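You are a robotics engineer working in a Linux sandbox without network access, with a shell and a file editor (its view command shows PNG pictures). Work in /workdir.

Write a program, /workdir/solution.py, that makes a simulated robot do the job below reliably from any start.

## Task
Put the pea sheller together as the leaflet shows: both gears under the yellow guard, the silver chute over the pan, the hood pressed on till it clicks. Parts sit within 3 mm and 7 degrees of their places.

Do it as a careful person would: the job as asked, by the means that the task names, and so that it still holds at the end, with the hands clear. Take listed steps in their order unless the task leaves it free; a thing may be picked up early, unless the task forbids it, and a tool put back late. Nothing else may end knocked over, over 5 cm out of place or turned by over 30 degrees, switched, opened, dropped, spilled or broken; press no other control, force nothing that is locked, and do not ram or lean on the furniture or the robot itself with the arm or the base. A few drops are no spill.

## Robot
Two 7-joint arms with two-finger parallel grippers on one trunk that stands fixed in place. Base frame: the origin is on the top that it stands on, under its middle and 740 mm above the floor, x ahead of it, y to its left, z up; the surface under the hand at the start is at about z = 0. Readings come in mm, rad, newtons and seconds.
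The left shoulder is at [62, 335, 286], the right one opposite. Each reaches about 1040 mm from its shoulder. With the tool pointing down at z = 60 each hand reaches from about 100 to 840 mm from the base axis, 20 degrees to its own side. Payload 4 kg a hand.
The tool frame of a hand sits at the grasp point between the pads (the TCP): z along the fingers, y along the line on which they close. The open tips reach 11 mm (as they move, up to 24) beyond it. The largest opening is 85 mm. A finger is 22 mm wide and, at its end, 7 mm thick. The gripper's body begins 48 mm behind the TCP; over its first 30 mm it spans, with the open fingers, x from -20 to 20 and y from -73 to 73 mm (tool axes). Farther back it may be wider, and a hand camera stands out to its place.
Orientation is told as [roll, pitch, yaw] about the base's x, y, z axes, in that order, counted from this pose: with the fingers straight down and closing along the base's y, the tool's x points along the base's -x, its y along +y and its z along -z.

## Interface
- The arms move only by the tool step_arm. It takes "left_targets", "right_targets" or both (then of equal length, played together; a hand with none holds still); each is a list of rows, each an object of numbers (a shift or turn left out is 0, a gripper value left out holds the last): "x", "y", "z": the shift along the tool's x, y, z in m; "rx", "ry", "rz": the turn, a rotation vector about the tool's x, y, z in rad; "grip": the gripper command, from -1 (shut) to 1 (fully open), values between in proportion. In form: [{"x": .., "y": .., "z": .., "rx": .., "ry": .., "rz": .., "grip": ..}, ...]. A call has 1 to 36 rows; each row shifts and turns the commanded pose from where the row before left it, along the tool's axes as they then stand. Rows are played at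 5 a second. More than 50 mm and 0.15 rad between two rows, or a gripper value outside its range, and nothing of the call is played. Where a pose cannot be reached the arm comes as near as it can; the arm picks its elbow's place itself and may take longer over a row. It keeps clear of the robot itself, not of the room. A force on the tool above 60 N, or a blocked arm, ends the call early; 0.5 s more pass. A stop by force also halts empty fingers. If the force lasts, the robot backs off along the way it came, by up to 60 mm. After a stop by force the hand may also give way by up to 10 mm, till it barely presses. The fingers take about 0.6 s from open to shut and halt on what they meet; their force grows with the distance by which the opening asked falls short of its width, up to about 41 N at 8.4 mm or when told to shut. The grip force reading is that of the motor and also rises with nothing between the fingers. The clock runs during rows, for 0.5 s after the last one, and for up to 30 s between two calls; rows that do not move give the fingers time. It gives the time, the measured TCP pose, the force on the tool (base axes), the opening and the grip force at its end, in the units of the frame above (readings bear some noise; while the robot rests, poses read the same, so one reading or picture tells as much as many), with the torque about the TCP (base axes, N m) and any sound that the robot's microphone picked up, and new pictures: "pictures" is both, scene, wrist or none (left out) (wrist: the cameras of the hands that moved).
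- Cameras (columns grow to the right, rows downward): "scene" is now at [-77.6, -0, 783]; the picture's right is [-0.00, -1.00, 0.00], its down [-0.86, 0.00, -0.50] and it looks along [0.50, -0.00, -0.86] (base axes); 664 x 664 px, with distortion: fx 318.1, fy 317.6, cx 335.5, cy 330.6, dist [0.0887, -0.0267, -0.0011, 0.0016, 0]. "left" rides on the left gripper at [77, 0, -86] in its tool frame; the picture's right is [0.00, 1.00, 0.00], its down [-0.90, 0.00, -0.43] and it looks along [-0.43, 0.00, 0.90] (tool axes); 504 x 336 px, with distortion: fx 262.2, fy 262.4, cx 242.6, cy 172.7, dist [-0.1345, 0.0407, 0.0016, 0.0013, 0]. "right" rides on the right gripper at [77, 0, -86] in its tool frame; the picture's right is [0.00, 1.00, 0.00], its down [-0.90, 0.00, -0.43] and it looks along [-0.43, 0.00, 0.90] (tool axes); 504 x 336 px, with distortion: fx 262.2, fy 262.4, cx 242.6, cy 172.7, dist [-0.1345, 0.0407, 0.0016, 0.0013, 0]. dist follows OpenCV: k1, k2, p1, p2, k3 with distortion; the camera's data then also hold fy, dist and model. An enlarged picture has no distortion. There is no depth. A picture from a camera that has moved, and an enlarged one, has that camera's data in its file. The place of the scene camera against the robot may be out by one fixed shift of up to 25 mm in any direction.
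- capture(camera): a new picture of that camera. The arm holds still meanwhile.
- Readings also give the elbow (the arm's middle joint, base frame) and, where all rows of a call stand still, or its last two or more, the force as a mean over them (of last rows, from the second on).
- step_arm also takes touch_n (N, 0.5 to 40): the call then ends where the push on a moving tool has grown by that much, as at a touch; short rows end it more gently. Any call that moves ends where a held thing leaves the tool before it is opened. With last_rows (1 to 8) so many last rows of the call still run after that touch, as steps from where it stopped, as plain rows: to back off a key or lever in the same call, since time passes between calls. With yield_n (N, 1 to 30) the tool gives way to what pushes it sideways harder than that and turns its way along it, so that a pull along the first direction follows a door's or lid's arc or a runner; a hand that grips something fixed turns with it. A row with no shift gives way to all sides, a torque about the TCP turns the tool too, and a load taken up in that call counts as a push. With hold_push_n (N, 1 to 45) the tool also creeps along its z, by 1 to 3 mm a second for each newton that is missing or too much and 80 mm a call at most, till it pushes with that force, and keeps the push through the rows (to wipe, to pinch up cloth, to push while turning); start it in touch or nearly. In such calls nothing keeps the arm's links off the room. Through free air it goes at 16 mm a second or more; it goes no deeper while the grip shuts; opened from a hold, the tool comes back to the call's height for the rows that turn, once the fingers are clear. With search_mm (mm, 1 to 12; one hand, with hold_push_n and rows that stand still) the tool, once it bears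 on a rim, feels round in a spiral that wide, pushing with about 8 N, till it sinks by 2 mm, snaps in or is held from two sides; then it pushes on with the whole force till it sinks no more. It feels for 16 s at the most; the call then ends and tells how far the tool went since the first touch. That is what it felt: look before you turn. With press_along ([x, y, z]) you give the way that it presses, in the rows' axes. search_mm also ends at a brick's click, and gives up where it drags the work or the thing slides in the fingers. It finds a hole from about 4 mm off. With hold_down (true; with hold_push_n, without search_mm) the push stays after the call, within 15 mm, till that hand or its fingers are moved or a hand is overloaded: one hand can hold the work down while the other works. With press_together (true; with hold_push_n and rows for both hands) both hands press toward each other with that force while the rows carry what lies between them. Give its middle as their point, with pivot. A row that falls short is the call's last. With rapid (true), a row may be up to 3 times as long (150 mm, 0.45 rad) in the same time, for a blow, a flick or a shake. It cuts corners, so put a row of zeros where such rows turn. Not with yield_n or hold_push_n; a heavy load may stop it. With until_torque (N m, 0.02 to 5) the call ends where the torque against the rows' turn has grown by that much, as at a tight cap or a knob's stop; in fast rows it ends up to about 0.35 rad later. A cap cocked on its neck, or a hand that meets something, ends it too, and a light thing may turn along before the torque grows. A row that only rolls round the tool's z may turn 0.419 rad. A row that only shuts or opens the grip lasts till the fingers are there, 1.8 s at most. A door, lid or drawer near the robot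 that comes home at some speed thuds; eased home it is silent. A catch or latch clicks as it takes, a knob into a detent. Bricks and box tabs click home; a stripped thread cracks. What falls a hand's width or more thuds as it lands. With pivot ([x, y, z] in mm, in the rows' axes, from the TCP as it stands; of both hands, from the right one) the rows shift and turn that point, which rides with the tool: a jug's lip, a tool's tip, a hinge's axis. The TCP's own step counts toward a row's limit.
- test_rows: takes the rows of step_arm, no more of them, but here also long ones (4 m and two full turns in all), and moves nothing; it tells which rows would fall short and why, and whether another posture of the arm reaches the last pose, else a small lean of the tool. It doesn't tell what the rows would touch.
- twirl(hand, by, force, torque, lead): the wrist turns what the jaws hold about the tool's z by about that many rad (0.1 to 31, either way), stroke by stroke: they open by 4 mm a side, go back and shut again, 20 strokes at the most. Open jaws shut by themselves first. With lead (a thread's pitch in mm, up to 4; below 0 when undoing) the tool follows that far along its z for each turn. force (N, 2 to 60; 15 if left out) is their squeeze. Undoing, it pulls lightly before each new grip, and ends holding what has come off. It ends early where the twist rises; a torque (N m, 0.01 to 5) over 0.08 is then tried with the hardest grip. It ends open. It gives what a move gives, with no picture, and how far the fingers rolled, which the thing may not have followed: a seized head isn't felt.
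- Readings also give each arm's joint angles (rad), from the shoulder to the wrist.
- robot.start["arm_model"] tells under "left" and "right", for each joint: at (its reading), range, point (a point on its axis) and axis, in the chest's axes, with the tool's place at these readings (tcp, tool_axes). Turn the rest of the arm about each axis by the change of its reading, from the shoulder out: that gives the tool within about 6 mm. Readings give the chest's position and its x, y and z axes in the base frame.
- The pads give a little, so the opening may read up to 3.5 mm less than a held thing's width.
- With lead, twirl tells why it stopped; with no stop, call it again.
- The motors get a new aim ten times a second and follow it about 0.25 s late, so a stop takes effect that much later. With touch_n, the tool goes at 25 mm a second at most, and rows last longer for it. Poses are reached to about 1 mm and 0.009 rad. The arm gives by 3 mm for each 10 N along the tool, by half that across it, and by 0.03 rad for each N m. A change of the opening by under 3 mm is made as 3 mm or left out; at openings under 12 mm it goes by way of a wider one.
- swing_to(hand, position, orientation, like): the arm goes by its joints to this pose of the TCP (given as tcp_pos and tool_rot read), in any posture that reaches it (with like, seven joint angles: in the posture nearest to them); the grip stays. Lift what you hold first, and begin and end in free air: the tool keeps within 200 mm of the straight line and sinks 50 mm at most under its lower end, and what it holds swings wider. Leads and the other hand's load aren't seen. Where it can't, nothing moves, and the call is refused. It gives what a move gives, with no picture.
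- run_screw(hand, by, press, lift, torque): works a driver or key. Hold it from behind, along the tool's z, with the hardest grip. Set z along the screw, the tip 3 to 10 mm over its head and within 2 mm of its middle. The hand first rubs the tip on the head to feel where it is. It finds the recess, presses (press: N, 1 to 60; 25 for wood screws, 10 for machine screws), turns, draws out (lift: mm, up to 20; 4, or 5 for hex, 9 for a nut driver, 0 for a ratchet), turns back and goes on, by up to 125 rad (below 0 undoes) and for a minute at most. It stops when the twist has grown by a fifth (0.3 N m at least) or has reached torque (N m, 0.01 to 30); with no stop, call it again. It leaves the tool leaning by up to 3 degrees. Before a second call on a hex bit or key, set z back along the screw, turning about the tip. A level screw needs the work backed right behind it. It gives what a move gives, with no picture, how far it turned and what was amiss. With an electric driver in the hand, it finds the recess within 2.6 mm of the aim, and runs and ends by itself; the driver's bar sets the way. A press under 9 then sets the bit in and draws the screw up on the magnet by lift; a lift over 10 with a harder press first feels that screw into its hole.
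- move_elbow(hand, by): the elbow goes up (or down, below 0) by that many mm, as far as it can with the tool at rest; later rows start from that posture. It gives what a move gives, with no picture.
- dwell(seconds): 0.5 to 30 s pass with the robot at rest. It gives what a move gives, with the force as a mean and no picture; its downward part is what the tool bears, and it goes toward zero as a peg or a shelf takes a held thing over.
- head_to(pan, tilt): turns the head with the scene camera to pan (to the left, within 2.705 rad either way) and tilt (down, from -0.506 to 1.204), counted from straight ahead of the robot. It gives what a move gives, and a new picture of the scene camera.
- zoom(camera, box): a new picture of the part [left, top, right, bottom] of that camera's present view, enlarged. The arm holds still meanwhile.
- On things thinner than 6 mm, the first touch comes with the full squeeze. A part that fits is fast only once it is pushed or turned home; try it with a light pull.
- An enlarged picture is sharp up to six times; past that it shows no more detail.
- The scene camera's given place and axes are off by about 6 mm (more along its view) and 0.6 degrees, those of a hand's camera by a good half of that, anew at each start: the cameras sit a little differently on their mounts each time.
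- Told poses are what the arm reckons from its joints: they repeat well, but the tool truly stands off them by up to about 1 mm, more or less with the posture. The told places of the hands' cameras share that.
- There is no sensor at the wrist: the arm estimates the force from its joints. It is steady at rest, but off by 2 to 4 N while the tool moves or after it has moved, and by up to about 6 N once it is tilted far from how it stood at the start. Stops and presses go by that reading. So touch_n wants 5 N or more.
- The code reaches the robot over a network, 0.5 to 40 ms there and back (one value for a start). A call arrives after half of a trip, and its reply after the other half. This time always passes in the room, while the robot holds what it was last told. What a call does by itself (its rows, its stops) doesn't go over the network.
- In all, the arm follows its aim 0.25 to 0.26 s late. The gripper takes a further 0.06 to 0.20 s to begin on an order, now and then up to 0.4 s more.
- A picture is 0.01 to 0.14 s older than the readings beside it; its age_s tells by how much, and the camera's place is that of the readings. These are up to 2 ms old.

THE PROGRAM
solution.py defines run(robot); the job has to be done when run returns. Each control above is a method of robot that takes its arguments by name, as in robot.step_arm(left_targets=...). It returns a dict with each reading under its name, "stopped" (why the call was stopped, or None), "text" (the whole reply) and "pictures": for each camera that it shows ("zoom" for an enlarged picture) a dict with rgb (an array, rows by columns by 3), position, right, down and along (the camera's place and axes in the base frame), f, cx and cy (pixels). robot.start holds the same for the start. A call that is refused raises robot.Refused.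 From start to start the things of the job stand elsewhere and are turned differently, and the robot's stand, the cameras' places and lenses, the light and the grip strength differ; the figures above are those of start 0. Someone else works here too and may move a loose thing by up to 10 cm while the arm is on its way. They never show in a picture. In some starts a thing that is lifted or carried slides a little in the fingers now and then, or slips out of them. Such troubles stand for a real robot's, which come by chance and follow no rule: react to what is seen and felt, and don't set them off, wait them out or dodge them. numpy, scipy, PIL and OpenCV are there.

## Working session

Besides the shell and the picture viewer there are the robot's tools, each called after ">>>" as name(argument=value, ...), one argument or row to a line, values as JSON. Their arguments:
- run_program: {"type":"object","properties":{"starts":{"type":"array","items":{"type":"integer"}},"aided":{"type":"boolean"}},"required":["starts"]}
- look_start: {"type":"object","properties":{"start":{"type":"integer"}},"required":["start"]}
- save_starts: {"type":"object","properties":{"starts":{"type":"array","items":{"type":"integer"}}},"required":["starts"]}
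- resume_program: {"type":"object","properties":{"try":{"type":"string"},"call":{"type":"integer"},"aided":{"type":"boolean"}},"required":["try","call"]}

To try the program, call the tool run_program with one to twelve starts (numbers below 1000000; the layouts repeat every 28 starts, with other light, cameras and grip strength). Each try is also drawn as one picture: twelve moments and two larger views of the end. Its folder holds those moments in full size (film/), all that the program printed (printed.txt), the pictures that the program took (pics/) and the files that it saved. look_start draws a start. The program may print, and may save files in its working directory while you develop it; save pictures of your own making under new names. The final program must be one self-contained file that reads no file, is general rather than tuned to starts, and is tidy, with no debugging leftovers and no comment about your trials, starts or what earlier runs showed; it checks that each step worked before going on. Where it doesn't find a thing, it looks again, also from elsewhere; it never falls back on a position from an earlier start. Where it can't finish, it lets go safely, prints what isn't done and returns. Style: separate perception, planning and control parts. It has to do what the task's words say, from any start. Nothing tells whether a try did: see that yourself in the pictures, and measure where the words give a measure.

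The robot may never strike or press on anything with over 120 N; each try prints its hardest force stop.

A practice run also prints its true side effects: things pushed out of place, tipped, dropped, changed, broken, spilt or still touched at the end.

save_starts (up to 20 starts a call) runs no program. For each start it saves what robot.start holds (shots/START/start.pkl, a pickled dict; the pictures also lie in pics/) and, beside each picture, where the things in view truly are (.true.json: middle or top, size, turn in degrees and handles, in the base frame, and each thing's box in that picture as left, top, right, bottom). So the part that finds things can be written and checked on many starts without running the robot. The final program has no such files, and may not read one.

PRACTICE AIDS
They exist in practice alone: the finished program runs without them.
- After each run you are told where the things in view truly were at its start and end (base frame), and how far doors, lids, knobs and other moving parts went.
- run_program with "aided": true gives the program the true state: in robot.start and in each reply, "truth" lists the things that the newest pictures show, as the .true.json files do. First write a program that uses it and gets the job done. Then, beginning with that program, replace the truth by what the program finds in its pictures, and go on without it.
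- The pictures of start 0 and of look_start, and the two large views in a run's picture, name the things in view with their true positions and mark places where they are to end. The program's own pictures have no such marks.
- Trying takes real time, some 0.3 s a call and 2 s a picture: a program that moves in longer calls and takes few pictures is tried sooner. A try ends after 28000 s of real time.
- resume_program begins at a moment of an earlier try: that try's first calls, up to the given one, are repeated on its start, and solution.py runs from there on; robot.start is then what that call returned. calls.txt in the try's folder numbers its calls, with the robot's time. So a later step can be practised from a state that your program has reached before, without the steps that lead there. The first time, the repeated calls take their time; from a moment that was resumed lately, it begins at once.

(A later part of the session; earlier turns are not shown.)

```bash
cd /workdir && cat src/60_job.py
```

```text
# =============================================================================================
# The job
# =============================================================================================

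class Setback(Exception):
    """Something went wrong that another attempt may mend."""


class Stuck(Exception):
    """The job can't go on."""


class Mover:
    """Takes the hands from place to place, and notices when that fails."""

    def __init__(self, rig, planner):
        self.rig, self.planner = rig, planner

    @staticmethod
    def check_load(arm):
        if arm.load and arm.width < arm.load.width - 4.2:
            name, arm.load = arm.load.kind.name, None
            raise Setback(f'the {name} slipped out of the fingers')

    def follow(self, arm, path, stride=47):
        arrived = self.rig.travel(arm, path, stride)
        self.check_load(arm)
        if not arrived:
            raise Setback(f'the {arm.name} hand fell short of where it was sent')

    def try_going(self, arm, goals):
        """Go to the first of these poses to which there is a way; that pose, or None."""
        for goal in goals:
            path = self.planner.route(arm, goal)
            if path:
                self.follow(arm, path)
                return goal
        return None

    def go(self, arm, *goals):
        """Go to one of these poses, if need be by way of home; that pose."""
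        goal = self.try_going(arm, goals)
        if goal is None and not arm.at_home:
            self.park(arm)
            goal = self.try_going(arm, goals)
        if goal is None:
            raise Setback(f'the {arm.name} hand has no clear way')
        return goal

    def park(self, arm):
        if arm.at_home:
            return
        path = self.planner.route(arm, arm.home) or self.planner.way_out(arm) or self.planner.way_back(arm)
        if not path:
            raise Setback(f'the {arm.name} hand has no clear way home')
        self.follow(arm, path)
        if not arm.at_home or np.abs(arm.joints - arm.ready).max() > .6:
            self.rig.settle(arm)
            self.check_load(arm)

    def clear_way_for(self, arm):
        for other in self.rig.arms:
            if other is not arm:
                self.park(other)


class Scout:
    """Finds out where things are, and keeps the bench's record of them true."""

    def __init__(self, mover, cameras, bench):
        self.mover, self.planner, self.arms = mover, mover.planner, mover.rig.arms
        self.cameras, self.bench = cameras, bench
        self.calibrated = []
        self.mirages = []       # the kind and the place of each sighting that a closer look disproved

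    def in_reach(self, points):
        reach = np.min([np.linalg.norm(points[:, :2] - arm.chain.shoulder[:2], axis=1) for arm in self.arms], axis=0)
        return (reach < 1080) & (points[:, 0] > -80)

    def overview(self):
        for arm in self.arms:
            self.mover.park(arm)
        return self.cameras.overview()

    def first_views(self):
        """The table as the head sees it, and then as each hand does from high above."""
        yield self.overview()
        for arm in self.arms:
            self.mover.clear_way_for(arm)
            ahead = np.array([450, .3 * arm.chain.shoulder[1], 0])
            if self.mover.try_going(arm, self.planner.lookouts(arm, ahead, 520, [(1.6, 0), (.4, 0)])) is not None:
                yield self.cameras.all_round(arm)

    def find_frame(self):
        for view in self.first_views():
            self.find_leaflet(view)
            for frame in discover(view, {FRAME: 1}, lambda kind, points: self.in_reach(points)):
                self.bench.frame = Body(FRAME.shape, planar(*frame.pose[:2, 3], yaw_of(frame.pose)))
                self.bench.ground += footprint(self.bench.frame)
                return True
        raise Setback('the frame is not in sight')

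    def find_leaflet(self, view):
        at = discover_leaflet(view, self.in_reach)
        if at is not None:
            self.bench.loose = [thing for thing in self.bench.loose if thing.kind is not LEAFLET]
            self.bench.loose.append(Thing(LEAFLET.shape, planar(*at[:2, 3], yaw_of(at)), 8, LEAFLET))

    def calibrate(self, arm):
        """Look at the frame from all sides, to learn where it is and how the hand's camera sits on its mount."""
        frame, views = self.bench.frame, []
        self.mover.clear_way_for(arm)
        for bearing, tilt in ((.5, 0), (1.6, .3), (2.7, -.2), (3.8, .1)):
            bearings = itertools.product((bearing, bearing - .35, bearing + .35), (tilt, tilt - .3, tilt + .3))
            if self.mover.try_going(arm, self.planner.lookouts(arm, apply(frame.pose, 75 * Z), 290, bearings)) is None:
                continue
            views.append(self.cameras.close_up(arm, [apply(frame.pose, 70 * Z)], 135, but=frame))
            if not self.calibrated and len(views) == 1:
                seen = locate_near(views[0], FRAME, frame.pose, 50)
                if seen.score < SURE:
                    views.clear()
                    continue
                correction = planar(*seen.pose[:2, 3], yaw_of(seen.pose)) @ inverse(frame.pose)
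                for body in self.bench.bodies():
                    body.pose = correction @ body.pose
        spread = (2, 2, .3, .002, .002, .003) if self.calibrated else (6, 6, .3, .002, .002, .03)
        at, error, score = calibrate(views, frame.pose, spread) if len(views) > 1 else (None, None, 0)
        if score < SURE:
            raise Setback(f"the {arm.name} hand's camera could not be checked against the frame")
        self.cameras.errors[arm.name] = self.cameras.errors[arm.name] @ error
        if not self.calibrated:
            frame.pose = at
        arm.correct((frame.pose - at)[:3, 3])
        self.calibrated.append(arm)
        return True

    def correct_overview(self, view):
        """Correct the scene camera's pose by where it shows the frame."""
        frame = self.bench.frame.pose
        view.hiders += self.bench.seated
        seen = locate_near(view, FRAME, frame, 50)
        if seen.score > SURE - .15:
            error = inverse(view.camera) @ frame @ inverse(seen.pose) @ view.camera
            self.cameras.errors['scene'] = self.cameras.errors['scene'] @ error
            view.camera = view.camera @ error
        view.hiders.append(Body(FRAME.shape, frame, 2))

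    def take_stock(self, view):
        """Check the known things against a view, and look in it for those that are missing."""
        fixed, things, claims = view.hiders, list(self.bench.loose), []
        for thing in things:
            view.hiders = fixed + [other for other in things if other is not thing]
            seen = thing.kind is not LEAFLET and refine(view, thing.shape, thing.pose, lying_spread(thing.kind), 3)
            if seen and seen.shown > .6:
                self.bench.loose.remove(thing)
                if seen.score > SURE - .08:
                    claims.append((thing.kind, replace(seen, pose=thing.pose, score=seen.score + .08)))
        view.hiders = fixed + [Body(thing.shape, thing.pose, max(4, thing.blur)) for thing in self.bench.loose]
        for kinds in ((REST,), PARTS):
            self.look_for(view, kinds, claims=[claim for claim in claims if claim[0] in kinds])

    def look_for(self, view, kinds, floor=0.0, **options):
        def allowed(kind, points):
            fooled = sum(np.linalg.norm(points[:, :2] - spot[:2], axis=1) < 25
                         for other, spot in self.mirages if other is kind)
            return (fooled < 2) & self.in_reach(points) & (self.bench.on_board(points) == (floor > 0))
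        for thing in discover(view, {kind: self.bench.missing(kind) for kind in kinds}, allowed, floor, **options):
            self.bench.add(thing.kind, thing.pose)

    def survey(self):
        view = self.overview()
        self.correct_overview(view)
        self.find_leaflet(view)
        self.take_stock(view)
        return view

    def search(self, view, kinds, looks):
        """Find the missing parts of these kinds, lying in any way: in an overview, and then with the hands'
        cameras, hidden places first."""
        grid = np.stack(np.meshgrid(np.arange(0, 1060, 30.), np.arange(-600, 500, 30.), 20.), axis=-1).reshape(-1, 3)
        grid = grid[self.in_reach(grid) & (self.bench.within_table(grid) > -110)]
        grid = grid[[min(body.clearance(point[None]) for body in view.hiders) > 0 for point in grid]]
        need = np.where(view.shows(grid), .1, 1)
        for looks_left in range(looks, -1, -1):
            for floor in (0, BOARD_TOP):
                self.look_for(view, kinds, floor, anyhow=True)
            if not any(self.bench.missing(kind) for kind in kinds):
                return
            if looks_left:
                arm, seen = self.go_looking(grid, need)
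                need[seen] *= .15
                view = self.cameras.all_round(arm)
                view.hiders += [self.bench.frame, *self.bench.seated]
                self.take_stock(view)
        self.mirages.clear()

    def go_looking(self, grid, need):
        """Take a hand to where it sees the most of the points that need a look; the arm, and those points."""
        options, bodies = [], self.bench.bodies() + [Body(HEAD_POST, np.eye(4))] + [arm.foot for arm in self.arms]
        for arm, target in itertools.product(self.arms, thinned(grid[need > .5 * need.max()], 12)):
            for tool in self.planner.lookouts(arm, target, 330, [(.4, 0), (1.6, 0), (3.1, 0), (3.1, .6)]):
                local = apply(inverse(tool @ arm.mount), grid)
                seen = np.all(np.abs(local[:, :2]) < local[:, 2:] * (.75, .45), axis=1) & (local[:, 2] < 520)
                if self.planner.strain(arm, tool) < np.inf and seen.any():
                    seen[seen] = in_sight(grid[seen], apply(tool, arm.mount[:3, 3]), bodies)
                    options.append((need[seen].sum(), arm, tool, seen))
        for _, arm, tool, seen in sorted(options, key=lambda option: -option[0]):
            self.mover.clear_way_for(arm)
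            if self.mover.try_going(arm, [tool]) is not None:
                return arm, seen
        raise Setback('there is nowhere left to look from')

    def look_closely(self, arm, thing):
        """Find a thing exactly, from a hand that stands before it."""
        kind = thing.kind
        view = self.cameras.close_up(arm, apply(thing.pose, kind.shape.verts), 24, but=thing)
        seen = locate_near(view, kind, thing.pose, 20)
        if seen.score < SURE + .08 or not kind.lies_ready(seen.pose):
            other = locate_lying(view, kind, thing.centre, 24, kind.downs, BOARD_TOP * self.bench.on_board(thing.centre))
            seen = max(seen, other, key=lambda sighting: likelihood(kind, sighting))
        if seen.score < SURE:
            self.bench.loose.remove(thing)
            self.mirages.append((kind, thing.centre))
            raise Setback(f'the {kind.name} is not where it was seen')
        thing.pose = seen.pose

    def check_grip(self, arm, also=()):
        """See how the part sits in the fingers; the view in which that was seen, with some other points."""
        load = arm.load
        view = self.cameras.close_up(arm, np.vstack([apply(arm.held().pose, load.kind.shape.verts), *also]), 14)
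        seen = locate_held(view, load.kind, arm.tool, load.grip)
        if seen.score < SURE - .1:
            raise Setback(f'the {load.kind.name} is not seen in the fingers')
        load.grip = inverse(arm.tool) @ seen.pose
        view.hiders.append(arm.held())
        return view

    def check_aim(self, arm, step):
        """See the held part and its seat in one picture, and correct the arm's reckoning by it."""
        frame = self.bench.frame
        seat = apply(frame.pose, step.seat)
        view = self.check_grip(arm, [seat + 45 * way for way in (X, -X, Y, -Y)])
        view.hiders.remove(frame)
        seen = refine(view, FRAME.shape, frame.pose, (1.5, 1.5, .4, .002, .002, .003), 2.6)
        if seen.shown > .1 and seen.score > SURE * ramp(seen.shown, .05, .3):
            arm.correct(seat - apply(seen.pose, step.seat))

    def face(self, arm, points, but=None):
        """Take a hand to where its camera sees the most of these points."""
        bodies, bearings = self.bench.bodies(but), itertools.product(np.arange(8) * np.pi / 4, (0, .35, -.35))
        tools = self.planner.lookouts(arm, points.mean(0), 230, bearings)
        self.mover.clear_way_for(arm)
        self.mover.go(arm, *sorted(tools, key=lambda at: -in_sight(points, apply(at, arm.mount[:3, 3]), bodies).sum()))

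    def inspect(self, thing):
        """Find a thing and its neighbours exactly, with whichever hand gets a view of them."""
        for arm in sorted(self.arms, key=lambda arm: abs(np.linalg.norm(thing.centre - arm.chain.shoulder) - 600)):
            try:
                self.face(arm, apply(thing.pose, thinned(thing.shape.points, 150)), but=thing)
            except Setback:
                continue
            self.look_closely(arm, thing)
            view = self.cameras.close_up(arm, [thing.centre], ELBOW_ROOM)
            for other in self.bench.loose:
                if other.kind is not LEAFLET and 0 < np.linalg.norm(other.centre - thing.centre) < ELBOW_ROOM:
                    view.hiders.remove(other)
                    seen = locate_near(view, other.kind, other.pose, 10)
                    other.pose = seen.pose if seen.score > CLEAR else other.pose
                    view.hiders.append(other)
            return

    def check_seat(self, arm, step, felt):
        """Whether a step's part is in its seat; one that is caught above it counts as loose again. If it was
        just 'felt' to go home, the first look is from where the hand is, and that decides what pictures can't."""
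        seat, shape = self.bench.frame.pose @ pose(step.seat), step.kind.shape
        for from_here in (True, False) if felt else (False,):
            if not from_here:
                self.face(arm, apply(seat, thinned(shape.points, 150)))
            seen = locate_seated(self.cameras.close_up(arm, apply(seat, shape.verts), 20), step.kind, seat)
            home = np.linalg.norm(apply(seen.pose, shape.middle) - apply(seat, shape.middle)) < 4.5
            if home and seen.score > SURE - .08:
                break
        else:
            if seen.score > SURE + .15:
                self.bench.add(step.kind, seen.pose)
            if seen.score > SURE + .15 or not felt:
                return False
        self.bench.seated.append(thing_at(step.kind, seat))
        return True


class Job:
    """Handles the parts, step by step."""

    def __init__(self, robot):
        self.rig = Rig(robot)
        self.arms = self.rig.arms
        self.bench = Bench(self.arms)
        self.planner = Planner(self.arms, self.bench, self.rig.reaches)
        self.mover = Mover(self.rig, self.planner)
        self.scout = Scout(self.mover, Cameras(self.rig, self.bench), self.bench)
        self.over_seat = None       # the arm that last took a part to the frame, until that part is accounted for

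    def approach(self, plan, things):
        """Bring a hand before one of these things and find it exactly; how 'plan' goes on from there, if at all."""
        for _ in range(4):
            transfer = plan(things)
            if transfer is None:
                return None
            arm, things = transfer.arm, [transfer.thing]
            self.mover.clear_way_for(arm)
            self.rig.open_to(arm, transfer.opening)
            self.mover.follow(arm, transfer.path)
            self.scout.look_closely(arm, transfer.thing)
            transfer = plan(things)
            if transfer and transfer.arm is arm and len(transfer.path) == 1:
                return transfer
        return None

    def next_move(self, step):
        """Stand ready to take a step's part or, if it can't be come at, to take a neighbour out of its way."""
        known, plan = self.bench.known(step.kind), functools.partial(self.planner.transfer, step)
        things = [thing for thing in known if self.bench.on_board(thing.centre)] or known
        transfer = self.approach(plan, things)
        if not transfer:
            self.scout.inspect(things[0])
            transfer = self.approach(plan, things)
        if not transfer:
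            neighbours = [other for other in self.bench.loose if other is not things[0] and other.kind in PARTS
                          and np.linalg.norm(other.centre - things[0].centre) < ELBOW_ROOM + other.shape.radius / 2]
            transfer = self.approach(functools.partial(self.planner.clearing, things[0]), neighbours)
        if not transfer:
            raise Setback(f'there is no way to take the {step.kind.name}')
        return transfer

    def pick(self, transfer):
        arm, thing, grasp = transfer.arm, transfer.thing, transfer.grasp
        tool, width = thing.pose @ grasp.closing, grasp.pinch.width
        self.rig.open_to(arm, transfer.opening)
        self.mover.follow(arm, [backed(tool, LOOK_BACK - 15)], 30)
        if not self.rig.feel(arm, tool, 5, 8):
            self.rig.travel(arm, [backed(tool, LOOK_BACK)], 15)
            raise Setback(f'the fingers touched something at the {thing.kind.name}')
        self.rig.set_jaws(arm, max(width - thing.kind.squeeze, .3))
        if not width - 4 < arm.width < width + 2.5:
            self.rig.set_jaws(arm, transfer.opening)
            self.rig.travel(arm, [backed(tool, LOOK_BACK)], 15)
            raise Setback(f'the fingers did not close on the {thing.kind.name}')
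        self.bench.take(thing)
        arm.load = Load(thing.kind, inverse(grasp.held), width)
        self.mover.follow(arm, [shifted(arm.tool, 25 * Z)], 10)

    def release(self, arm, spare, rise):
        """Open by that much and go straight up."""
        self.rig.set_jaws(arm, arm.load.width + spare)
        arm.load = None
        self.rig.travel(arm, [shifted(arm.tool, 15 * Z), shifted(arm.tool, rise * Z)], 20)

    def lay_down(self, arm, spot):
        kind = arm.load.kind
        self.mover.go(arm, shifted(spot @ inverse(arm.load.grip), 25 * Z))
        with contextlib.suppress(Setback):
            self.scout.check_grip(arm)
        tool = spot @ inverse(arm.load.grip)
        if angle_between(tool, arm.tool) < .5 and self.planner.hand_clearance(tool, arm.load.width, []) > 1:
            self.mover.follow(arm, [shifted(tool, 15 * Z)], 20)
        lowest = min(apply(arm.held().pose, kind.shape.verts)[:, 2].min() + 1,
                     apply(arm.tool, arm.hand().shape.verts)[:, 2].min() - 1)
        self.rig.feel(arm, shifted(arm.tool, -Z * lowest), 3, 7)
        self.mover.check_load(arm)
        self.release(arm, 20, 60)
        self.bench.add(kind, shifted(spot, -Z * apply(spot, kind.shape.verts)[:, 2].min()))

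    def put_back(self, arm):
        """Lay down what the hand holds, wherever there is room."""
        load = arm.load
        down, at = load.kind.down_of(arm.held().pose)
        load.grip = inverse(arm.tool) @ at
        for _ in range(2):
            for spot in itertools.islice(self.planner.spots(arm, load, down, arm.tool, drop=20), 0, 90, 3):
                if self.planner.route(arm, shifted(spot @ inverse(load.grip), 25 * Z)):
                    return self.lay_down(arm, spot)
            self.mover.park(arm)
        raise Setback(f'there is no room to lay the {load.kind.name} down')

    def line_up(self, arm, step):
        """Hold the part right over its seat; the tool's pose when the part is seated."""
        hover = Z * (step.mouth + HOVER - step.seat[2])
        for _ in range(5):
            self.scout.check_aim(arm, step)
            held = inverse(arm.load.grip)
            target = min(self.planner.seat_poses(step), key=lambda at: angle_between(at @ held, arm.tool))
            if step.kind in (CRANK, PLAIN):
                roll = rotvec_of((target @ held)[:3, :3] @ arm.tool[:3, :3].T) @ target[:3, 0]
                target = target @ pose(rotation=turn(-X * roll))
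            tool = target @ held
            if not self.planner.can_seat(arm, step, target, held, arm.load.width):
                raise Setback(f'the {step.kind.name} sits badly in the fingers')
            if gap_between(shifted(tool, hover), arm.tool) < 5 and angle_between(tool, arm.tool) < .07:
                return tool
            self.mover.go(arm, shifted(tool, hover))
        raise Setback(f"the {step.kind.name} won't keep still in the fingers")

    def lower(self, arm, step, tool):
        """Lower the part by feel; whether it got down to its seat."""
        def short():
            self.mover.check_load(arm)
            return arm.tool[2, 3] - tool[2, 3] - step.drop > 2.5
        self.rig.feel(arm, shifted(tool, Z * (step.drop or -1)), 3.5, 11)
        for _ in range(2):
            if short() and not step.drop:
                self.rig.probe(arm)
        return not short()

    def insert(self, arm, step, target):
        depth = step.mouth - step.seat[2]
        self.mover.go(arm, shifted(target @ inverse(arm.load.grip), Z * (depth + HOVER)))
        for offset in ((0, 0), (0, 0), (1.2, 0), (-1.2, 0)):
            tool = shifted(self.line_up(arm, step), self.bench.frame.pose[:3, :2] @ offset)
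            self.mover.follow(arm, [shifted(tool, Z * (depth + 4))], 8)
            if self.lower(arm, step, tool):
                return self.release(arm, 8, max(depth + 35, 60))
            self.mover.follow(arm, [shifted(arm.tool, Z * (depth + HOVER - (arm.tool - tool)[2, 3]))], 10)
        raise Setback(f"the {step.kind.name} doesn't go down into its seat")

    def place(self, step):
        """Take a part to its seat, or to a better place on the table; whether it is then seated."""
        astray, self.over_seat = self.over_seat, None
        if astray and self.bench.missing(step.kind) and self.scout.check_seat(astray, step, False):
            return True
        if self.bench.missing(step.kind):
            self.scout.search(self.scout.survey(), [step.kind], 10)
        if not self.bench.known(step.kind):
            raise Setback(f'no {step.kind.name} is to be found')
        transfer = self.next_move(step)
        self.pick(transfer)
        if not transfer.final:
            self.lay_down(transfer.arm, transfer.target)
            return False
        self.over_seat, self.rig.heard = transfer.arm, ''
        self.insert(transfer.arm, step, transfer.target)
        seated = self.scout.check_seat(transfer.arm, step, True)
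        self.over_seat = None
        if not seated:
            raise Setback(f'the {step.kind.name} is caught above its seat')
        return True

    def press_home(self, step):
        """Press on the hood's handle with shut fingertips, harder and harder, until it clicks."""
        arm, frame = min(self.arms, key=lambda arm: arm.at_home), self.bench.frame.pose
        top = apply(frame, step.seat + Z * (HOOD.shape.hi[2] + tip_reach(0)))
        tools = [pose(top + 25 * Z, frame[:3, :3] @ turn(Z * k * np.pi / 2) @ TOOL_DOWN) for k in range(4)]
        self.rig.set_jaws(arm, 0)
        above = self.mover.go(arm, *sorted(tools, key=lambda tool: abs(spin_between(arm.tool, tool))))
        self.rig.feel(arm, shifted(above, -28 * Z), 3, 6)
        if abs(arm.tool[2, 3] - top[2]) < 4:
            for newtons in (15, 25, 35, 45):
                if not self.rig.heard_click():
                    self.rig.press(arm, newtons)
            if not self.rig.heard_click():
                self.rig.play(arm, between(arm.aim, shifted(arm.aim, -4.5 * Z), 1))
        self.rig.travel(arm, [shifted(arm.tool, 85 * Z)], 15)
        self.rig.set_jaws(arm, 50)
        if not self.rig.heard_click():
            self.bench.loose.append(self.bench.seated.pop())
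            raise Setback('the hood did not click')

    def attempt(self, step):
        """Make one move toward doing a step; whether the step is then done."""
        if len(self.bench.seated) == STEPS.index(step) and not self.place(step):
            return False
        if step.kind is HOOD and not self.rig.heard_click():
            self.press_home(step)
        return True

    def recover(self):
        for arm in self.arms:
            if arm.load:
                self.put_back(arm)
        if self.scout.calibrated:
            self.scout.survey()

    def persist(self, tries, action, *arguments):
        """Repeat an action until it says that it is done, recovering from setbacks."""
        trouble = None
        for _ in range(tries):
            try:
                if trouble:
                    self.recover()
                trouble = None
                if action(*arguments):
                    return
            except Setback as setback:
                print(f'Setback: {setback}.')
                trouble = setback
        raise Stuck(trouble or 'it takes too many moves')

    def prepare(self):
        self.persist(2, self.scout.find_frame)
        for arm in self.arms:
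            self.persist(3, self.scout.calibrate, arm)
        with contextlib.suppress(Setback):
            self.scout.search(self.scout.survey(), PARTS, 4)

    def fit(self, step):
        self.persist(10, self.attempt, step)

    def wind_up(self):
        """Lay down whatever is still held, and take the hands away."""
        for arm in sorted(self.arms, key=lambda arm: arm.at_home):
            for _ in range(3):
                with contextlib.suppress(Setback):
                    if arm.load:
                        self.put_back(arm)
                    self.mover.park(arm)


def run(robot):
    job, steps = Job(robot), list(STEPS)
    try:
        job.prepare()
        while steps:
            job.fit(steps[0])
            steps.pop(0)
    except Stuck as trouble:
        print(f'Stopped, as {trouble}. Not in place:', ', '.join(step.kind.name for step in steps))
    job.wind_up()
    if not steps:
        print('The pea sheller is put together, and its hood has clicked.')
```

```bash
cd /workdir && cat src/00_head.py src/20_kit.py src/50_control.py
```

```text
"""Put the pea sheller together as its leaflet shows.

The file has five parts: geometry, the kit's drawings, perception, planning and control.
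Lengths are in mm, angles in rad, and poses are 4 x 4 matrices.
"""
import contextlib
import functools
import itertools
from dataclasses import dataclass, replace

import cv2
import numpy as np
from numpy.lib.stride_tricks import sliding_window_view
from scipy.optimize import least_squares
from scipy.spatial import ConvexHull
from scipy.spatial.transform import Rotation



# =============================================================================================
# The kit: drawings of the parts and of the hand, and the leaflet's steps
# =============================================================================================
# The frame's x runs from the gears to the crank and its y away from the pan; its origin is on
# the table between the cheeks. Each part is drawn as it sits in the frame.

SIDES = (-1, 1)
BOARD_TOP = 17.8
POST_TOP = 147.0
HALF_TURN = planar(0, 0, np.pi)


def rim(x, y, z, wall, chamfer, paint=None):
    """Four walls round the floor x by y, chamfered inside at the top."""
    def section(at, side):
        return [(at, z[0]), (at + side * wall, z[0]), (at + side * wall, z[1]),
                (at + side * chamfer, z[1]), (at, z[1] - 1.2 * chamfer)]
    return ([Prism(1, section(at, side), y[0] - wall, y[1] + wall, paint=paint) for at, side in zip(x, SIDES)]
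            + [Prism(0, section(at, side), x[0] - wall, x[1] + wall, paint=paint) for at, side in zip(y, SIDES)])


def draw_frame():
    prisms = [box((-114, 114), (-124.2, 73.8), (0, 17.3)),
              *rim((-29.3, 29.3), (-112.6, -23.9), (17.3, 24), 3.75, 1.1),
              box((-88.8, -52), (-27, 27), (63.7, 72), 'shade'),
              *rim((-84, -59.3), (-21.4, 21.4), (72, 80), 2.95, 1.25, 'shade')]
    post = [(11.1, 85.6), (21.9, 85.6), (21.9, 146.7), (13.5, 146.7), (11.1, 142.6)]
    pocket = [(29.1, 85.6), (37, 85.6), (37, 105.6), (31, 105.6), (29.1, 102.7)]
    stop = [(52, 79.4), (55.9, 79.4), (55.9, 101.5), (52.6, 101.5), (52, 100)]
    for s in SIDES:
        prisms.append(Prism(0, [(-46, 17.3), (46, 17.3), (37, 85.6), (-37, 85.6)], s * 40.1, s * 52, paint='shade'))
        for t in SIDES:
            prisms += [Prism(0, flipped(post, t), s * 40.1, s * 52, paint='shade'),
                       Prism(0, flipped(pocket, t), s * 40.1, s * 52, paint='shade'),
                       Prism(1, flipped(stop, s), t * 21.9, t * 35.9, paint='shade')]
    return Shape(prisms, 2.5, 'wood')


def draw_block(paint, height, groove_above, groove_below):
    cheek = [(9.54, 0), (10.64, 1.26), (10.64, height - 1.26), (9.54, height)]
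    cheek += [(5.98, height), (4.45, height - 1.63)] if groove_above else [(4.45, height)]
    cheek += [(4.45, 1.63), (5.98, 0)] if groove_below else [(4.45, 0)]
    flange = [(6.48, 1.93), (7.7, 0), (9.44, 0), (9.44, height), (7.7, height), (6.48, height - 1.93)]
    return Shape([box((-9.44, 9.44), (-4.45, 4.45), (4.46 * groove_below, height - 4.46 * groove_above))]
                 + [Prism(0, flipped(cheek, s), -9.44, 9.44) for s in SIDES]
                 + [Prism(1, flipped(flange, t), s * 9.54, s * 14.33) for s in SIDES for t in SIDES], 1, paint)


def draw_chute(paint, bar, floor, wall):
    return Shape([box((-51.4, 51.4), bar, (0, 17.6)), Prism(0, floor, -25.1, 25.1)]
                 + [Prism(0, wall, s * 25.1, s * 28) for s in SIDES], 2, paint)


def draw_roller(crank):
    prisms = [rod(12.9, -34, 34), rod(11.9, -76, -66.9, paint='silver'),
              rod(4, -66.9, 66.5 if crank else 59, paint='silver')]
    if crank:
        prisms += [box((66.5, 72.3), (-6, 6), (-59.2, 6.7), 'green'), rod(8.5, 73.6, 107.5, (0, -53.4), paint='shade')]
    return Shape(prisms, 2, 'red')


def draw_pan():
    def octagon(x, y, cut):
        half = [(-x, y - cut), (cut - x, y), (x - cut, y), (x, y - cut)]
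        return np.vstack([half, flipped(half, -1, -1)])
    outer, inner = octagon(28.5, 43.6, 3), octagon(26.85, 41.95, 2)
    walls = [Prism(2, [outer[k - 1], outer[k], inner[k], inner[k - 1]], 1, 33.9) for k in range(8)]
    return Shape([Prism(2, inner, 0, 1.6), *walls], 2, 'white')


def draw_guard():
    return Shape([box((-11.85, 11.85), (-20.85, 20.85), (72, 74.7)), box((-11.85, -9.15), (-20.85, 20.85), (0, 72))]
                 + [box((-9.15, 11.85), (s * 18.15, s * 20.85), (0, 72)) for s in SIDES],
                 1.5, 'yellow', shade=box((-10, 11), (-19, 19), (-1, 73)))


def draw_hood():
    skirt = [(23.55, 0), (26.1, 0), (26.1, 11), (22.2, 11), (22.2, 3)]
    tab = [(36, 1), (38.2, 1), (39.56, 4), (39.56, 11), (36, 11)]
    handle = [(-4.4, 15.45), (4.4, 15.45), (4.4, 29.3), (2.7, 31), (-2.7, 31), (-4.4, 29.3)]
    return Shape([box((-59, 59), (-26.2, 26.2), (11, 15.45)), Prism(0, handle, -20.25, 20.25)]
                 + [Prism(0, flipped(skirt, s), -57.2, 57.2) for s in SIDES]
                 + [Prism(1, flipped(tab, s), t * 15.2, t * 21.5) for s in SIDES for t in SIDES], 2, 'green')


def draw_rest():
    return Shape([box((-60, 60), (-24, 24), (0, 8))]
                 + [box((s * 42, s * 50), (-12, 12), (8, 27)) for s in SIDES], 2.5, 'wood')


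def draw_leaflet():
    return Shape([Prism(0, [(-96.5, 0), (54.5, 261.5), (56, 260.5), (-95, 0)], -210, 210),
                  box((-210, 210), (-95, 96.5), (0, 1.5)),
                  Prism(0, [(96.5, 1.5), (-20, 1.5), (-20, 128), (22, 201)], -70, 70)], 8, 'white')


@dataclass(eq=False)
class Pinch:
    """A way to hold a part between the pads. In each list the best choice comes first."""
    point: tuple            # the middle between the pads
    axis: np.ndarray        # the line on which they close
    width: float
    depths: tuple           # how far the tips may reach below the point
    slides: tuple = (0,)    # how far the pads may stand off it, either way
    skews: tuple = (0,)     # turns against the part, either way, that the closing jaws undo
    cost: float = 0.0
    radial: bool = False    # whether the tips point at the axis however the hand leans


@dataclass(eq=False)
class Kind:
    name: str
    shape: Shape
    count: int = 1
    pinches: tuple = ()
    twins: tuple = (np.eye(4),)     # turns that leave it looking the same
    downs: tuple = ()               # the directions in its own axes that can point down, the usual one first
    squeeze: float = 9.0            # how much narrower than the part the jaws are set

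    def __post_init__(self):
        self.downs = self.downs or self._stable_downs()

    def _stable_downs(self):
        hull, middle = ConvexHull(self.shape.verts), self.shape.skin.mean(0)
        downs = [-Z]
        for *normal, offset in hull.equations:
            normal = np.array(normal)
            if any(normal @ twin[:3, :3] @ down > .99 for down in downs for twin in self.twins):
                continue
            flat = rotation_between(normal, Z)[:2]
            foot = ConvexHull(self.shape.verts[np.abs(self.shape.verts @ normal + offset) < .2] @ flat.T)
            if np.max(foot.equations @ np.r_[flat @ middle, 1]) < -2:
                downs.append(normal)
        return tuple(downs)

    def resting(self, down, x, y, yaw, floor=0.0):
        """Its pose when it lies that side down with its middle over x, y."""
        rotation = turn(Z * yaw) @ rotation_between(down, -Z)
        middle = rotation @ self.shape.middle
        return pose((x - middle[0], y - middle[1], floor + np.max(self.shape.verts @ down)), rotation)

    def readiness(self, down):
        """1 for a side down from which it can go into the frame as it lies, and less the more it has to be turned."""
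        if self is CRANK:
            return 1.0
        rightable = any(abs(pinch.axis @ down) + abs(pinch.axis[2]) < .2 for pinch in self.pinches)
        return max(-twin[2, :3] @ down for twin in self.twins) - .5 * (bool(self.pinches) and not rightable)

    def lies_ready(self, at):
        return self.readiness(self.down_of(at)[0]) > .99

    def down_of(self, at):
        """The nearest of its resting directions to a pose, and the twin of the pose that lies so."""
        return max(((down, at @ twin) for down in self.downs for twin in self.twins),
                   key=lambda pair: -pair[1][2, :3] @ pair[0])


@dataclass(eq=False)
class Thing(Body):
    kind: Kind = None


def block_kind(name, paint, height, groove_above, groove_below, depth):
    middle = (0, 0, height / 2)
    twins = [np.eye(4), HALF_TURN]
    if groove_above and groove_below:
        twins += [twin @ pose((0, 0, height), turn(X * np.pi)) for twin in twins]
    pinches = (Pinch(middle, X, 18.9, (depth, 7, 6.5 - height / 2), (0, 5, 11)),
               Pinch(middle, Y, 28.7, (7, 6.5 - height / 2), (0, 3.5, 8), cost=1.5))
    return Kind(name, draw_block(paint, height, groove_above, groove_below), 2, pinches, tuple(twins))


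SKEWS = (0, .2, .4)
END_TO_END = Pinch((0, 0, 0), X, 68, (-5.5,), cost=2.5, radial=True)
QUARTER_ROLLS = tuple(pose(rotation=turn(X * k * np.pi / 2)) for k in range(4))

FRAME = Kind('frame', draw_frame(), downs=(-Z,))
LEAFLET = Kind('leaflet', draw_leaflet(), downs=(-Z,))
REST = Kind('roller rest', draw_rest(), twins=(np.eye(4), HALF_TURN), downs=(-Z,))
PAN = Kind('pea pan', draw_pan(), 1,
           (Pinch((0, 0, 22), X, 57, (8, 1), (0, 15, 30)), Pinch((0, 0, 17), Z, 33.9, (-14,), (0, 25), cost=2),
            *(Pinch((0, 42.8 * s, 22), Y, 1.7, (4,), cost=3) for s in SIDES),
            *(Pinch((27.7 * s, 0, 22), X, 1.7, (4,), cost=3) for s in SIDES)),
           (np.eye(4), HALF_TURN), squeeze=5)
BRONZE = block_kind('bronze bearing', 'yellow', 14, True, False, 3.8)
NYLON = block_kind('nylon bearing', 'white', 27, True, True, -1.5)
PRESSURE = block_kind('pressure block', 'black', 19.9, False, True, .5)
CRANK = Kind('crank roller', draw_roller(True), 1,
             (Pinch((0, 0, 0), Z, 26, (8, 3), (0, 20), SKEWS[:2]), END_TO_END), downs=(unit(-Y - .082 * Z), unit(Y - .082 * Z)))
PLAIN = Kind('plain roller', draw_roller(False), 1,
             (Pinch((-8, 0, 0), Y, 26, (8, 3), (0, 16), SKEWS), END_TO_END), QUARTER_ROLLS, downs=(-Z,))
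HULL = Kind('hull chute',
            draw_chute('red', (-31.45, -25.6), [(-31.45, 20.4), (-31.45, 17.6), (31.5, 0), (31.5, 3.2)],
                       [(-25.4, 0), (-25.4, 35.5), (31.5, 14.4), (31.5, 0)]),
            1, (Pinch((0, 0, 14), X, 56, (7, -5), (0, 12)),
                *(Pinch((43 * s, -28.5, 9), Y, 5.9, (5,), cost=3) for s in SIDES)))
FEED = Kind('feed chute',
            draw_chute('silver', (25.25, 31.2), [(31.2, 20.7), (31.2, 17.6), (-31.5, 28.8), (-31.5, 31.7)],
                       [(25.2, 0), (25.2, 35.7), (-31.5, 45.6), (-31.5, 30.8), (-16.7, 0)]),
            1, (Pinch((0, 0, 23), X, 56, (7, -3), (0, 12)),
                *(Pinch((43 * s, 28.2, 9), Y, 5.9, (5,), cost=3) for s in SIDES)))
GUARD = Kind('gear guard', draw_guard(), 1,
             (Pinch((0, 0, 58), Y, 41.7, (7,), (0, 8)), Pinch((0, 0, 64), X, 23.7, (9,), (0, 10), cost=2)), squeeze=6)
HOOD = Kind('hood', draw_hood(), 1,
            (Pinch((0, 0, 23), Y, 10.1, (4.8,), (0, 10), SKEWS), Pinch((0, 0, 23), X, 44, (4.8,), cost=1.5),
             Pinch((0, 0, 8), Y, 52.4, (5,), (0, 35), cost=2.5)), (np.eye(4), HALF_TURN), squeeze=12)
PARTS = (HOOD, CRANK, HULL, PLAIN, GUARD, BRONZE, PAN, FEED, NYLON, PRESSURE)


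@dataclass(eq=False)
class Step:
    """One part to set into the frame, straight down."""
    kind: Kind
    seat: tuple             # where its origin ends, in the frame's axes
    mouth: float            # the height of its origin when it is just clear of all that it passes
    drop: float = 0.0       # how far above its seat it is let go, where the fingers can't follow it down
    lean: float = .3        # how far from upright the hand may be that sets it
    turns: tuple = ()       # the ways round that it may sit, if they aren't its twins

    def __post_init__(self):
        self.turns = self.turns or self.kind.twins


STEPS = (
    Step(PAN, (0, -68.3, BOARD_TOP), 26, lean=1.),
    *(Step(BRONZE, (46 * s, 0, 86), POST_TOP) for s in SIDES),
    Step(CRANK, (0, 0, 99.5), POST_TOP + 4, turns=QUARTER_ROLLS[1::2]),
    *(Step(NYLON, (46 * s, 0, 100), POST_TOP) for s in SIDES),
    Step(PLAIN, (0, 0, 126.5), POST_TOP + 4),
    *(Step(PRESSURE, (46 * s, 0, 127), POST_TOP, drop=5) for s in SIDES),
    Step(HULL, (0, 54, 86), POST_TOP),
    Step(FEED, (0, -53.8, 86), POST_TOP),
    Step(GUARD, (-71.7, 0, 72), 140),
    Step(HOOD, (0, 0, 139.5), POST_TOP, lean=.6),
)


def tip_reach(width):
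    """How far the fingertips reach past the TCP at an opening."""
    return min(24.0, np.sqrt(57.15 ** 2 - (width / 2 - 4.9) ** 2) - 32.04) if width > 10 else 24.0


@functools.cache
def draw_hand(width):
    """The gripper with its camera, in the tool's axes, at an opening in whole mm."""
    tip, half = tip_reach(width), width / 2
    knuckle = 61 + width / 7
    prisms = [box((-20, 20), (-24, 24), (-60, -48)), box((-30, 30), (-42, 42), (-85, -60)),
              rod(46, -185, -85, axis=2), box((-57, -37), (-16, 16), (-122, -85)),
              box((40, 100), (-15, 15), (-120, -82)), box((35, 82), (-45, 45), (-178, -130))]
    finger = [(half, tip), (half + 6.5, tip), (half + 13, tip - 8), (half + 14, tip - 37), (half, tip - 37)]
    links = [(half + 3, tip - 37), (half + 24, tip - 37), (half + 30, tip - 45), (knuckle, -62), (knuckle, -76),
             (20, -76), (8, -55)]
    for s in SIDES:
        corners = flipped(links, s)
        prisms += [Prism(0, flipped(finger, s), -11, 11), Prism(0, corners[ConvexHull(corners).vertices], -20, 20)]
    return Shape(prisms, 5)


HEAD_POST = Shape([rod(52, 0, 45, axis=2), box((-38, 38), (-30, 30), (45, 92)), box((-95, 78), (-26, 26), (90, 114)),
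                   Prism(1, [(-20, 112), (18, 112), (-108, 690), (-142, 690)], -18, 18)], 12)


# =============================================================================================
# Control: the arms and the cameras
# =============================================================================================

def tool_pose(position, angles):
    return pose(position, Rotation.from_euler('xyz', angles).as_matrix() @ TOOL_DOWN)


def camera_pose(picture):
    axes = np.c_[picture['right'], picture['down'], picture['along']]
    return pose(picture['position'], Rotation.from_matrix(axes).as_matrix())


class Arm:
    """One arm: what was last read of it, and what it holds."""

    def __init__(self, name, start):
        self.name = name
        self.chain = Chain(start['arm_model'][name], pose(start['chest position'], np.transpose(start['chest axes'])))
        self.ready = np.array([.1, .1, 0, 1.1, 0, 1.65, 1.57])
        self.home = self.chain.forward(self.ready)[0]
        self.parked = self.chain.bodies(self.ready, 85, 8)
        self.foot = self.parked[0]
        self.load = None
        self.trail = []             # the waypoints that the hand has passed since it was last at home
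        self.bias = np.zeros(3)     # from where the joints say that the tool is, to where it is
        self.read(start)
        self.aim = self.tool
        self.mount = inverse(self.tool) @ camera_pose(start['pictures'][name])

    def read(self, reply):
        self.tool = tool_pose(self.bias + reply[f'{self.name}_tcp_pos'], reply[f'{self.name}_tool_rot'])
        self.joints = np.array(reply[f'{self.name}_joint angles'], float)
        self.width = float(np.clip(reply[f'{self.name}_gripper_width'], 0, 85))
        self.force = np.array(reply[f'{self.name}_force'], float)
        self._bodies = None

    def sent_to(self, aim):
        """Keep track of the commanded pose, from which rows count. It isn't told, but each call ends close to it."""
        close = gap_between(aim, self.tool) < 2.5 and angle_between(aim, self.tool) < .025
        self.aim = part_way(aim, self.tool, .15 if close else 1)

    def correct(self, shift):
        """From now on, take the tool to be that far across the table from where it was thought to be."""
        shift = shift * (1, 1, 0)
        self.bias, self.tool, self.aim = self.bias + shift, shifted(self.tool, shift), shifted(self.aim, shift)

    @property
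    def at_home(self):
        return gap_between(self.tool, self.home) < 15

    def bodies(self):
        self._bodies = self._bodies or self.chain.bodies(self.joints, self.width, 8)
        return self._bodies

    def hand(self):
        return Body(draw_hand(round(self.load.width if self.load else self.width)), self.tool, .8)

    def held(self):
        return Body(self.load.kind.shape, self.tool @ self.load.grip, 1)


class Rig:
    """The robot's controls, in poses instead of rows."""

    def __init__(self, robot):
        self.robot = robot
        self.arms = [Arm(name, robot.start) for name in HANDS]
        self.heard = ''

    def call(self, control, **arguments):
        reply = getattr(self.robot, control)(**arguments)
        for arm in self.arms:
            if f'{arm.name}_tcp_pos' in reply:
                arm.read(reply)
        self.heard += str(reply.get('heard') or '')
        return reply

    @staticmethod
    def rows(start, poses):
        steps = [inverse(a) @ b for a, b in zip([start] + poses, poses)]
        return [dict(zip(('x', 'y', 'z', 'rx', 'ry', 'rz'), map(float, np.r_[step[:3, 3] / 1000, rotvec_of(step)])))
                for step in steps]

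    def reaches(self, arm, waypoints):
        """Whether the robot says that the arm can follow a path once the other one is parked."""
        try:
            reply = self.robot.test_rows(**{f'{arm.name}_targets': self.rows(arm.aim, waypoints[:36])})
        except self.robot.Refused:
            return False
        in_the_way = 'other arm' in reply['text'] and not all(other.at_home for other in self.arms if other is not arm)
        return in_the_way or 'fall short' not in reply['text']

    def play(self, arm, poses, **options):
        """Go through the poses, one a row; whether that ended unhindered."""
        for first in range(0, len(poses), 36):
            batch = poses[first:first + 36]
            stopped = self.call('step_arm', **{f'{arm.name}_targets': self.rows(arm.aim, batch)}, **options)['stopped']
            arm.sent_to(arm.tool if stopped else batch[-1])
            if stopped:
                return False
        return True

    def travel(self, arm, waypoints, stride=47):
        """Go along straight lines through free air, halting at corners; whether the hand got there."""
        poses, ends = [], [arm.aim] + waypoints
        arm.trail = ends[:-1] if arm.at_home else arm.trail + ends[:-1]
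        for index, (start, goal) in enumerate(zip(ends, waypoints)):
            if gap_between(start, goal) > .02 or angle_between(start, goal) > .001:
                poses += between(start, goal, stride)
                onward = ends[min(index + 2, len(waypoints))] - goal
                if gap_between(start, goal) > 8 and unit((goal - start)[:3, 3]) @ unit(onward[:3, 3]) < .8:
                    poses.append(goal)
        return (self.play(arm, poses or waypoints[-1:])
                and gap_between(arm.tool, waypoints[-1]) < 6 and angle_between(arm.tool, waypoints[-1]) < .05)

    def settle(self, arm):
        """Swing the joints back to their usual posture, with the hand at home."""
        angles = Rotation.from_matrix(arm.home[:3, :3] @ TOOL_DOWN.T).as_euler('xyz')
        with contextlib.suppress(self.robot.Refused):
            self.call('swing_to', hand=arm.name, position=(arm.home[:3, 3] - arm.bias).tolist(),
                      orientation=angles.tolist(), like=arm.ready.tolist())
            arm.sent_to(arm.home)

    def feel(self, arm, goal, stride, touch):
        """Go slowly to a pose, and stop if the push on the tool grows by 'touch' newtons."""
        return self.play(arm, between(arm.aim, goal, stride), touch_n=touch)

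    def set_jaws(self, arm, width):
        self.call('step_arm', **{f'{arm.name}_targets': [{'grip': float(np.clip(width / 42.5 - 1, -1, 1))}]})

    def open_to(self, arm, width):
        if abs(arm.width - width) > 3:
            self.set_jaws(arm, width)

    def probe(self, arm):
        """With a part caught on a rim, feel round in a spiral until it sinks."""
        self.call('step_arm', **{f'{arm.name}_targets': [{'z': 0.0}] * 5}, hold_push_n=12, search_mm=4,
                  press_along=(-arm.tool[2, :3]).tolist())
        arm.sent_to(arm.tool)

    def press(self, arm, newtons):
        """Push along the tool with that force. The arm gives, so the commanded pose then lies well past the tool."""
        self.call('step_arm', **{f'{arm.name}_targets': [{'z': 0.0}] * 12}, hold_push_n=newtons)
        arm.sent_to(arm.tool)

    def heard_click(self):
        return 'click' in self.heard or 'snap' in self.heard


class Cameras:
    """Takes enlarged pictures, with each camera's pose corrected by what has been learnt of its error."""

    def __init__(self, rig, bench):
        self.rig, self.bench = rig, bench
        self.lenses = rig.robot.start['pictures']
        self.errors = {name: np.eye(4) for name in self.lenses}

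    def frame_of(self, name, camera, points):
        """The box in a camera's plain picture that holds these points."""
        lens = self.lenses[name]
        local = apply(inverse(camera @ self.errors[name]), points)
        flat = np.clip(local[:, :2] / np.maximum(local[:, 2:], 1), -1.1, 1.1)
        squared = np.sum(flat ** 2, axis=1, keepdims=True)
        first, second = lens.get('dist', (0, 0))[:2]
        pixels = flat * (1 + first * squared + second * squared ** 2) * lens['f'] + (lens['cx'], lens['cy'])
        size = np.array(lens['rgb'].shape[1::-1])
        lo, hi = np.clip(pixels.min(0), 0, size), np.clip(pixels.max(0), 0, size)
        extent = size * np.clip(np.max((hi - lo) / size), .22, 1)
        corner = np.clip((lo + hi - extent) / 2, 0, size - extent)
        return corner, extent

    def take(self, name, corner, extent, hiders):
        size = np.tile(self.lenses[name]['rgb'].shape[1::-1], 2)
        frame = np.clip(np.r_[corner, corner + extent], 0, size)
        picture = self.rig.call('zoom', camera=name, box=[int(side) for side in frame])['pictures']['zoom']
        bias = sum(arm.bias for arm in self.rig.arms if arm.name == name)
        return View(picture['rgb'], picture['f'], (picture['cx'], picture['cy']),
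                    shifted(camera_pose(picture), bias) @ self.errors[name], hiders)

    def tiled(self, name, corner, extent, hiders):
        return stitched([self.take(name, corner + extent / 2 * np.array(tile) - 4, extent / 2 + 8, hiders)
                         for tile in itertools.product((0, 1), repeat=2)])

    def robot_bodies(self, but=None):
        return [Body(HEAD_POST, np.eye(4), 4)] + [body for arm in self.rig.arms if arm is not but for body in arm.bodies()]

    def overview(self):
        """The whole table, as the scene camera sees it."""
        corners = np.array([(x, y, 0) for x in (-40, 1090) for y in (-560, 520)])
        return self.tiled('scene', *self.frame_of('scene', camera_pose(self.lenses['scene']), corners), self.robot_bodies())

    def all_round(self, arm):
        """All that a hand's camera sees."""
        size = np.array(self.lenses[arm.name]['rgb'].shape[1::-1])
        return self.tiled(arm.name, np.zeros(2), size, self.robot_bodies(arm) + [arm.foot, arm.hand()])

    def close_up(self, arm, points, margin, but=None):
        """The space round these points, as a hand's camera sees it."""
        around = (np.asarray(points)[:, None] + margin * np.vstack([np.eye(3), -np.eye(3)])).reshape(-1, 3)
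        hiders = [arm.hand(), Body(HEAD_POST, np.eye(4), 2), arm.foot, *self.bench.bodies(but)]
        return self.take(arm.name, *self.frame_of(arm.name, arm.tool @ arm.mount, around), hiders)
```

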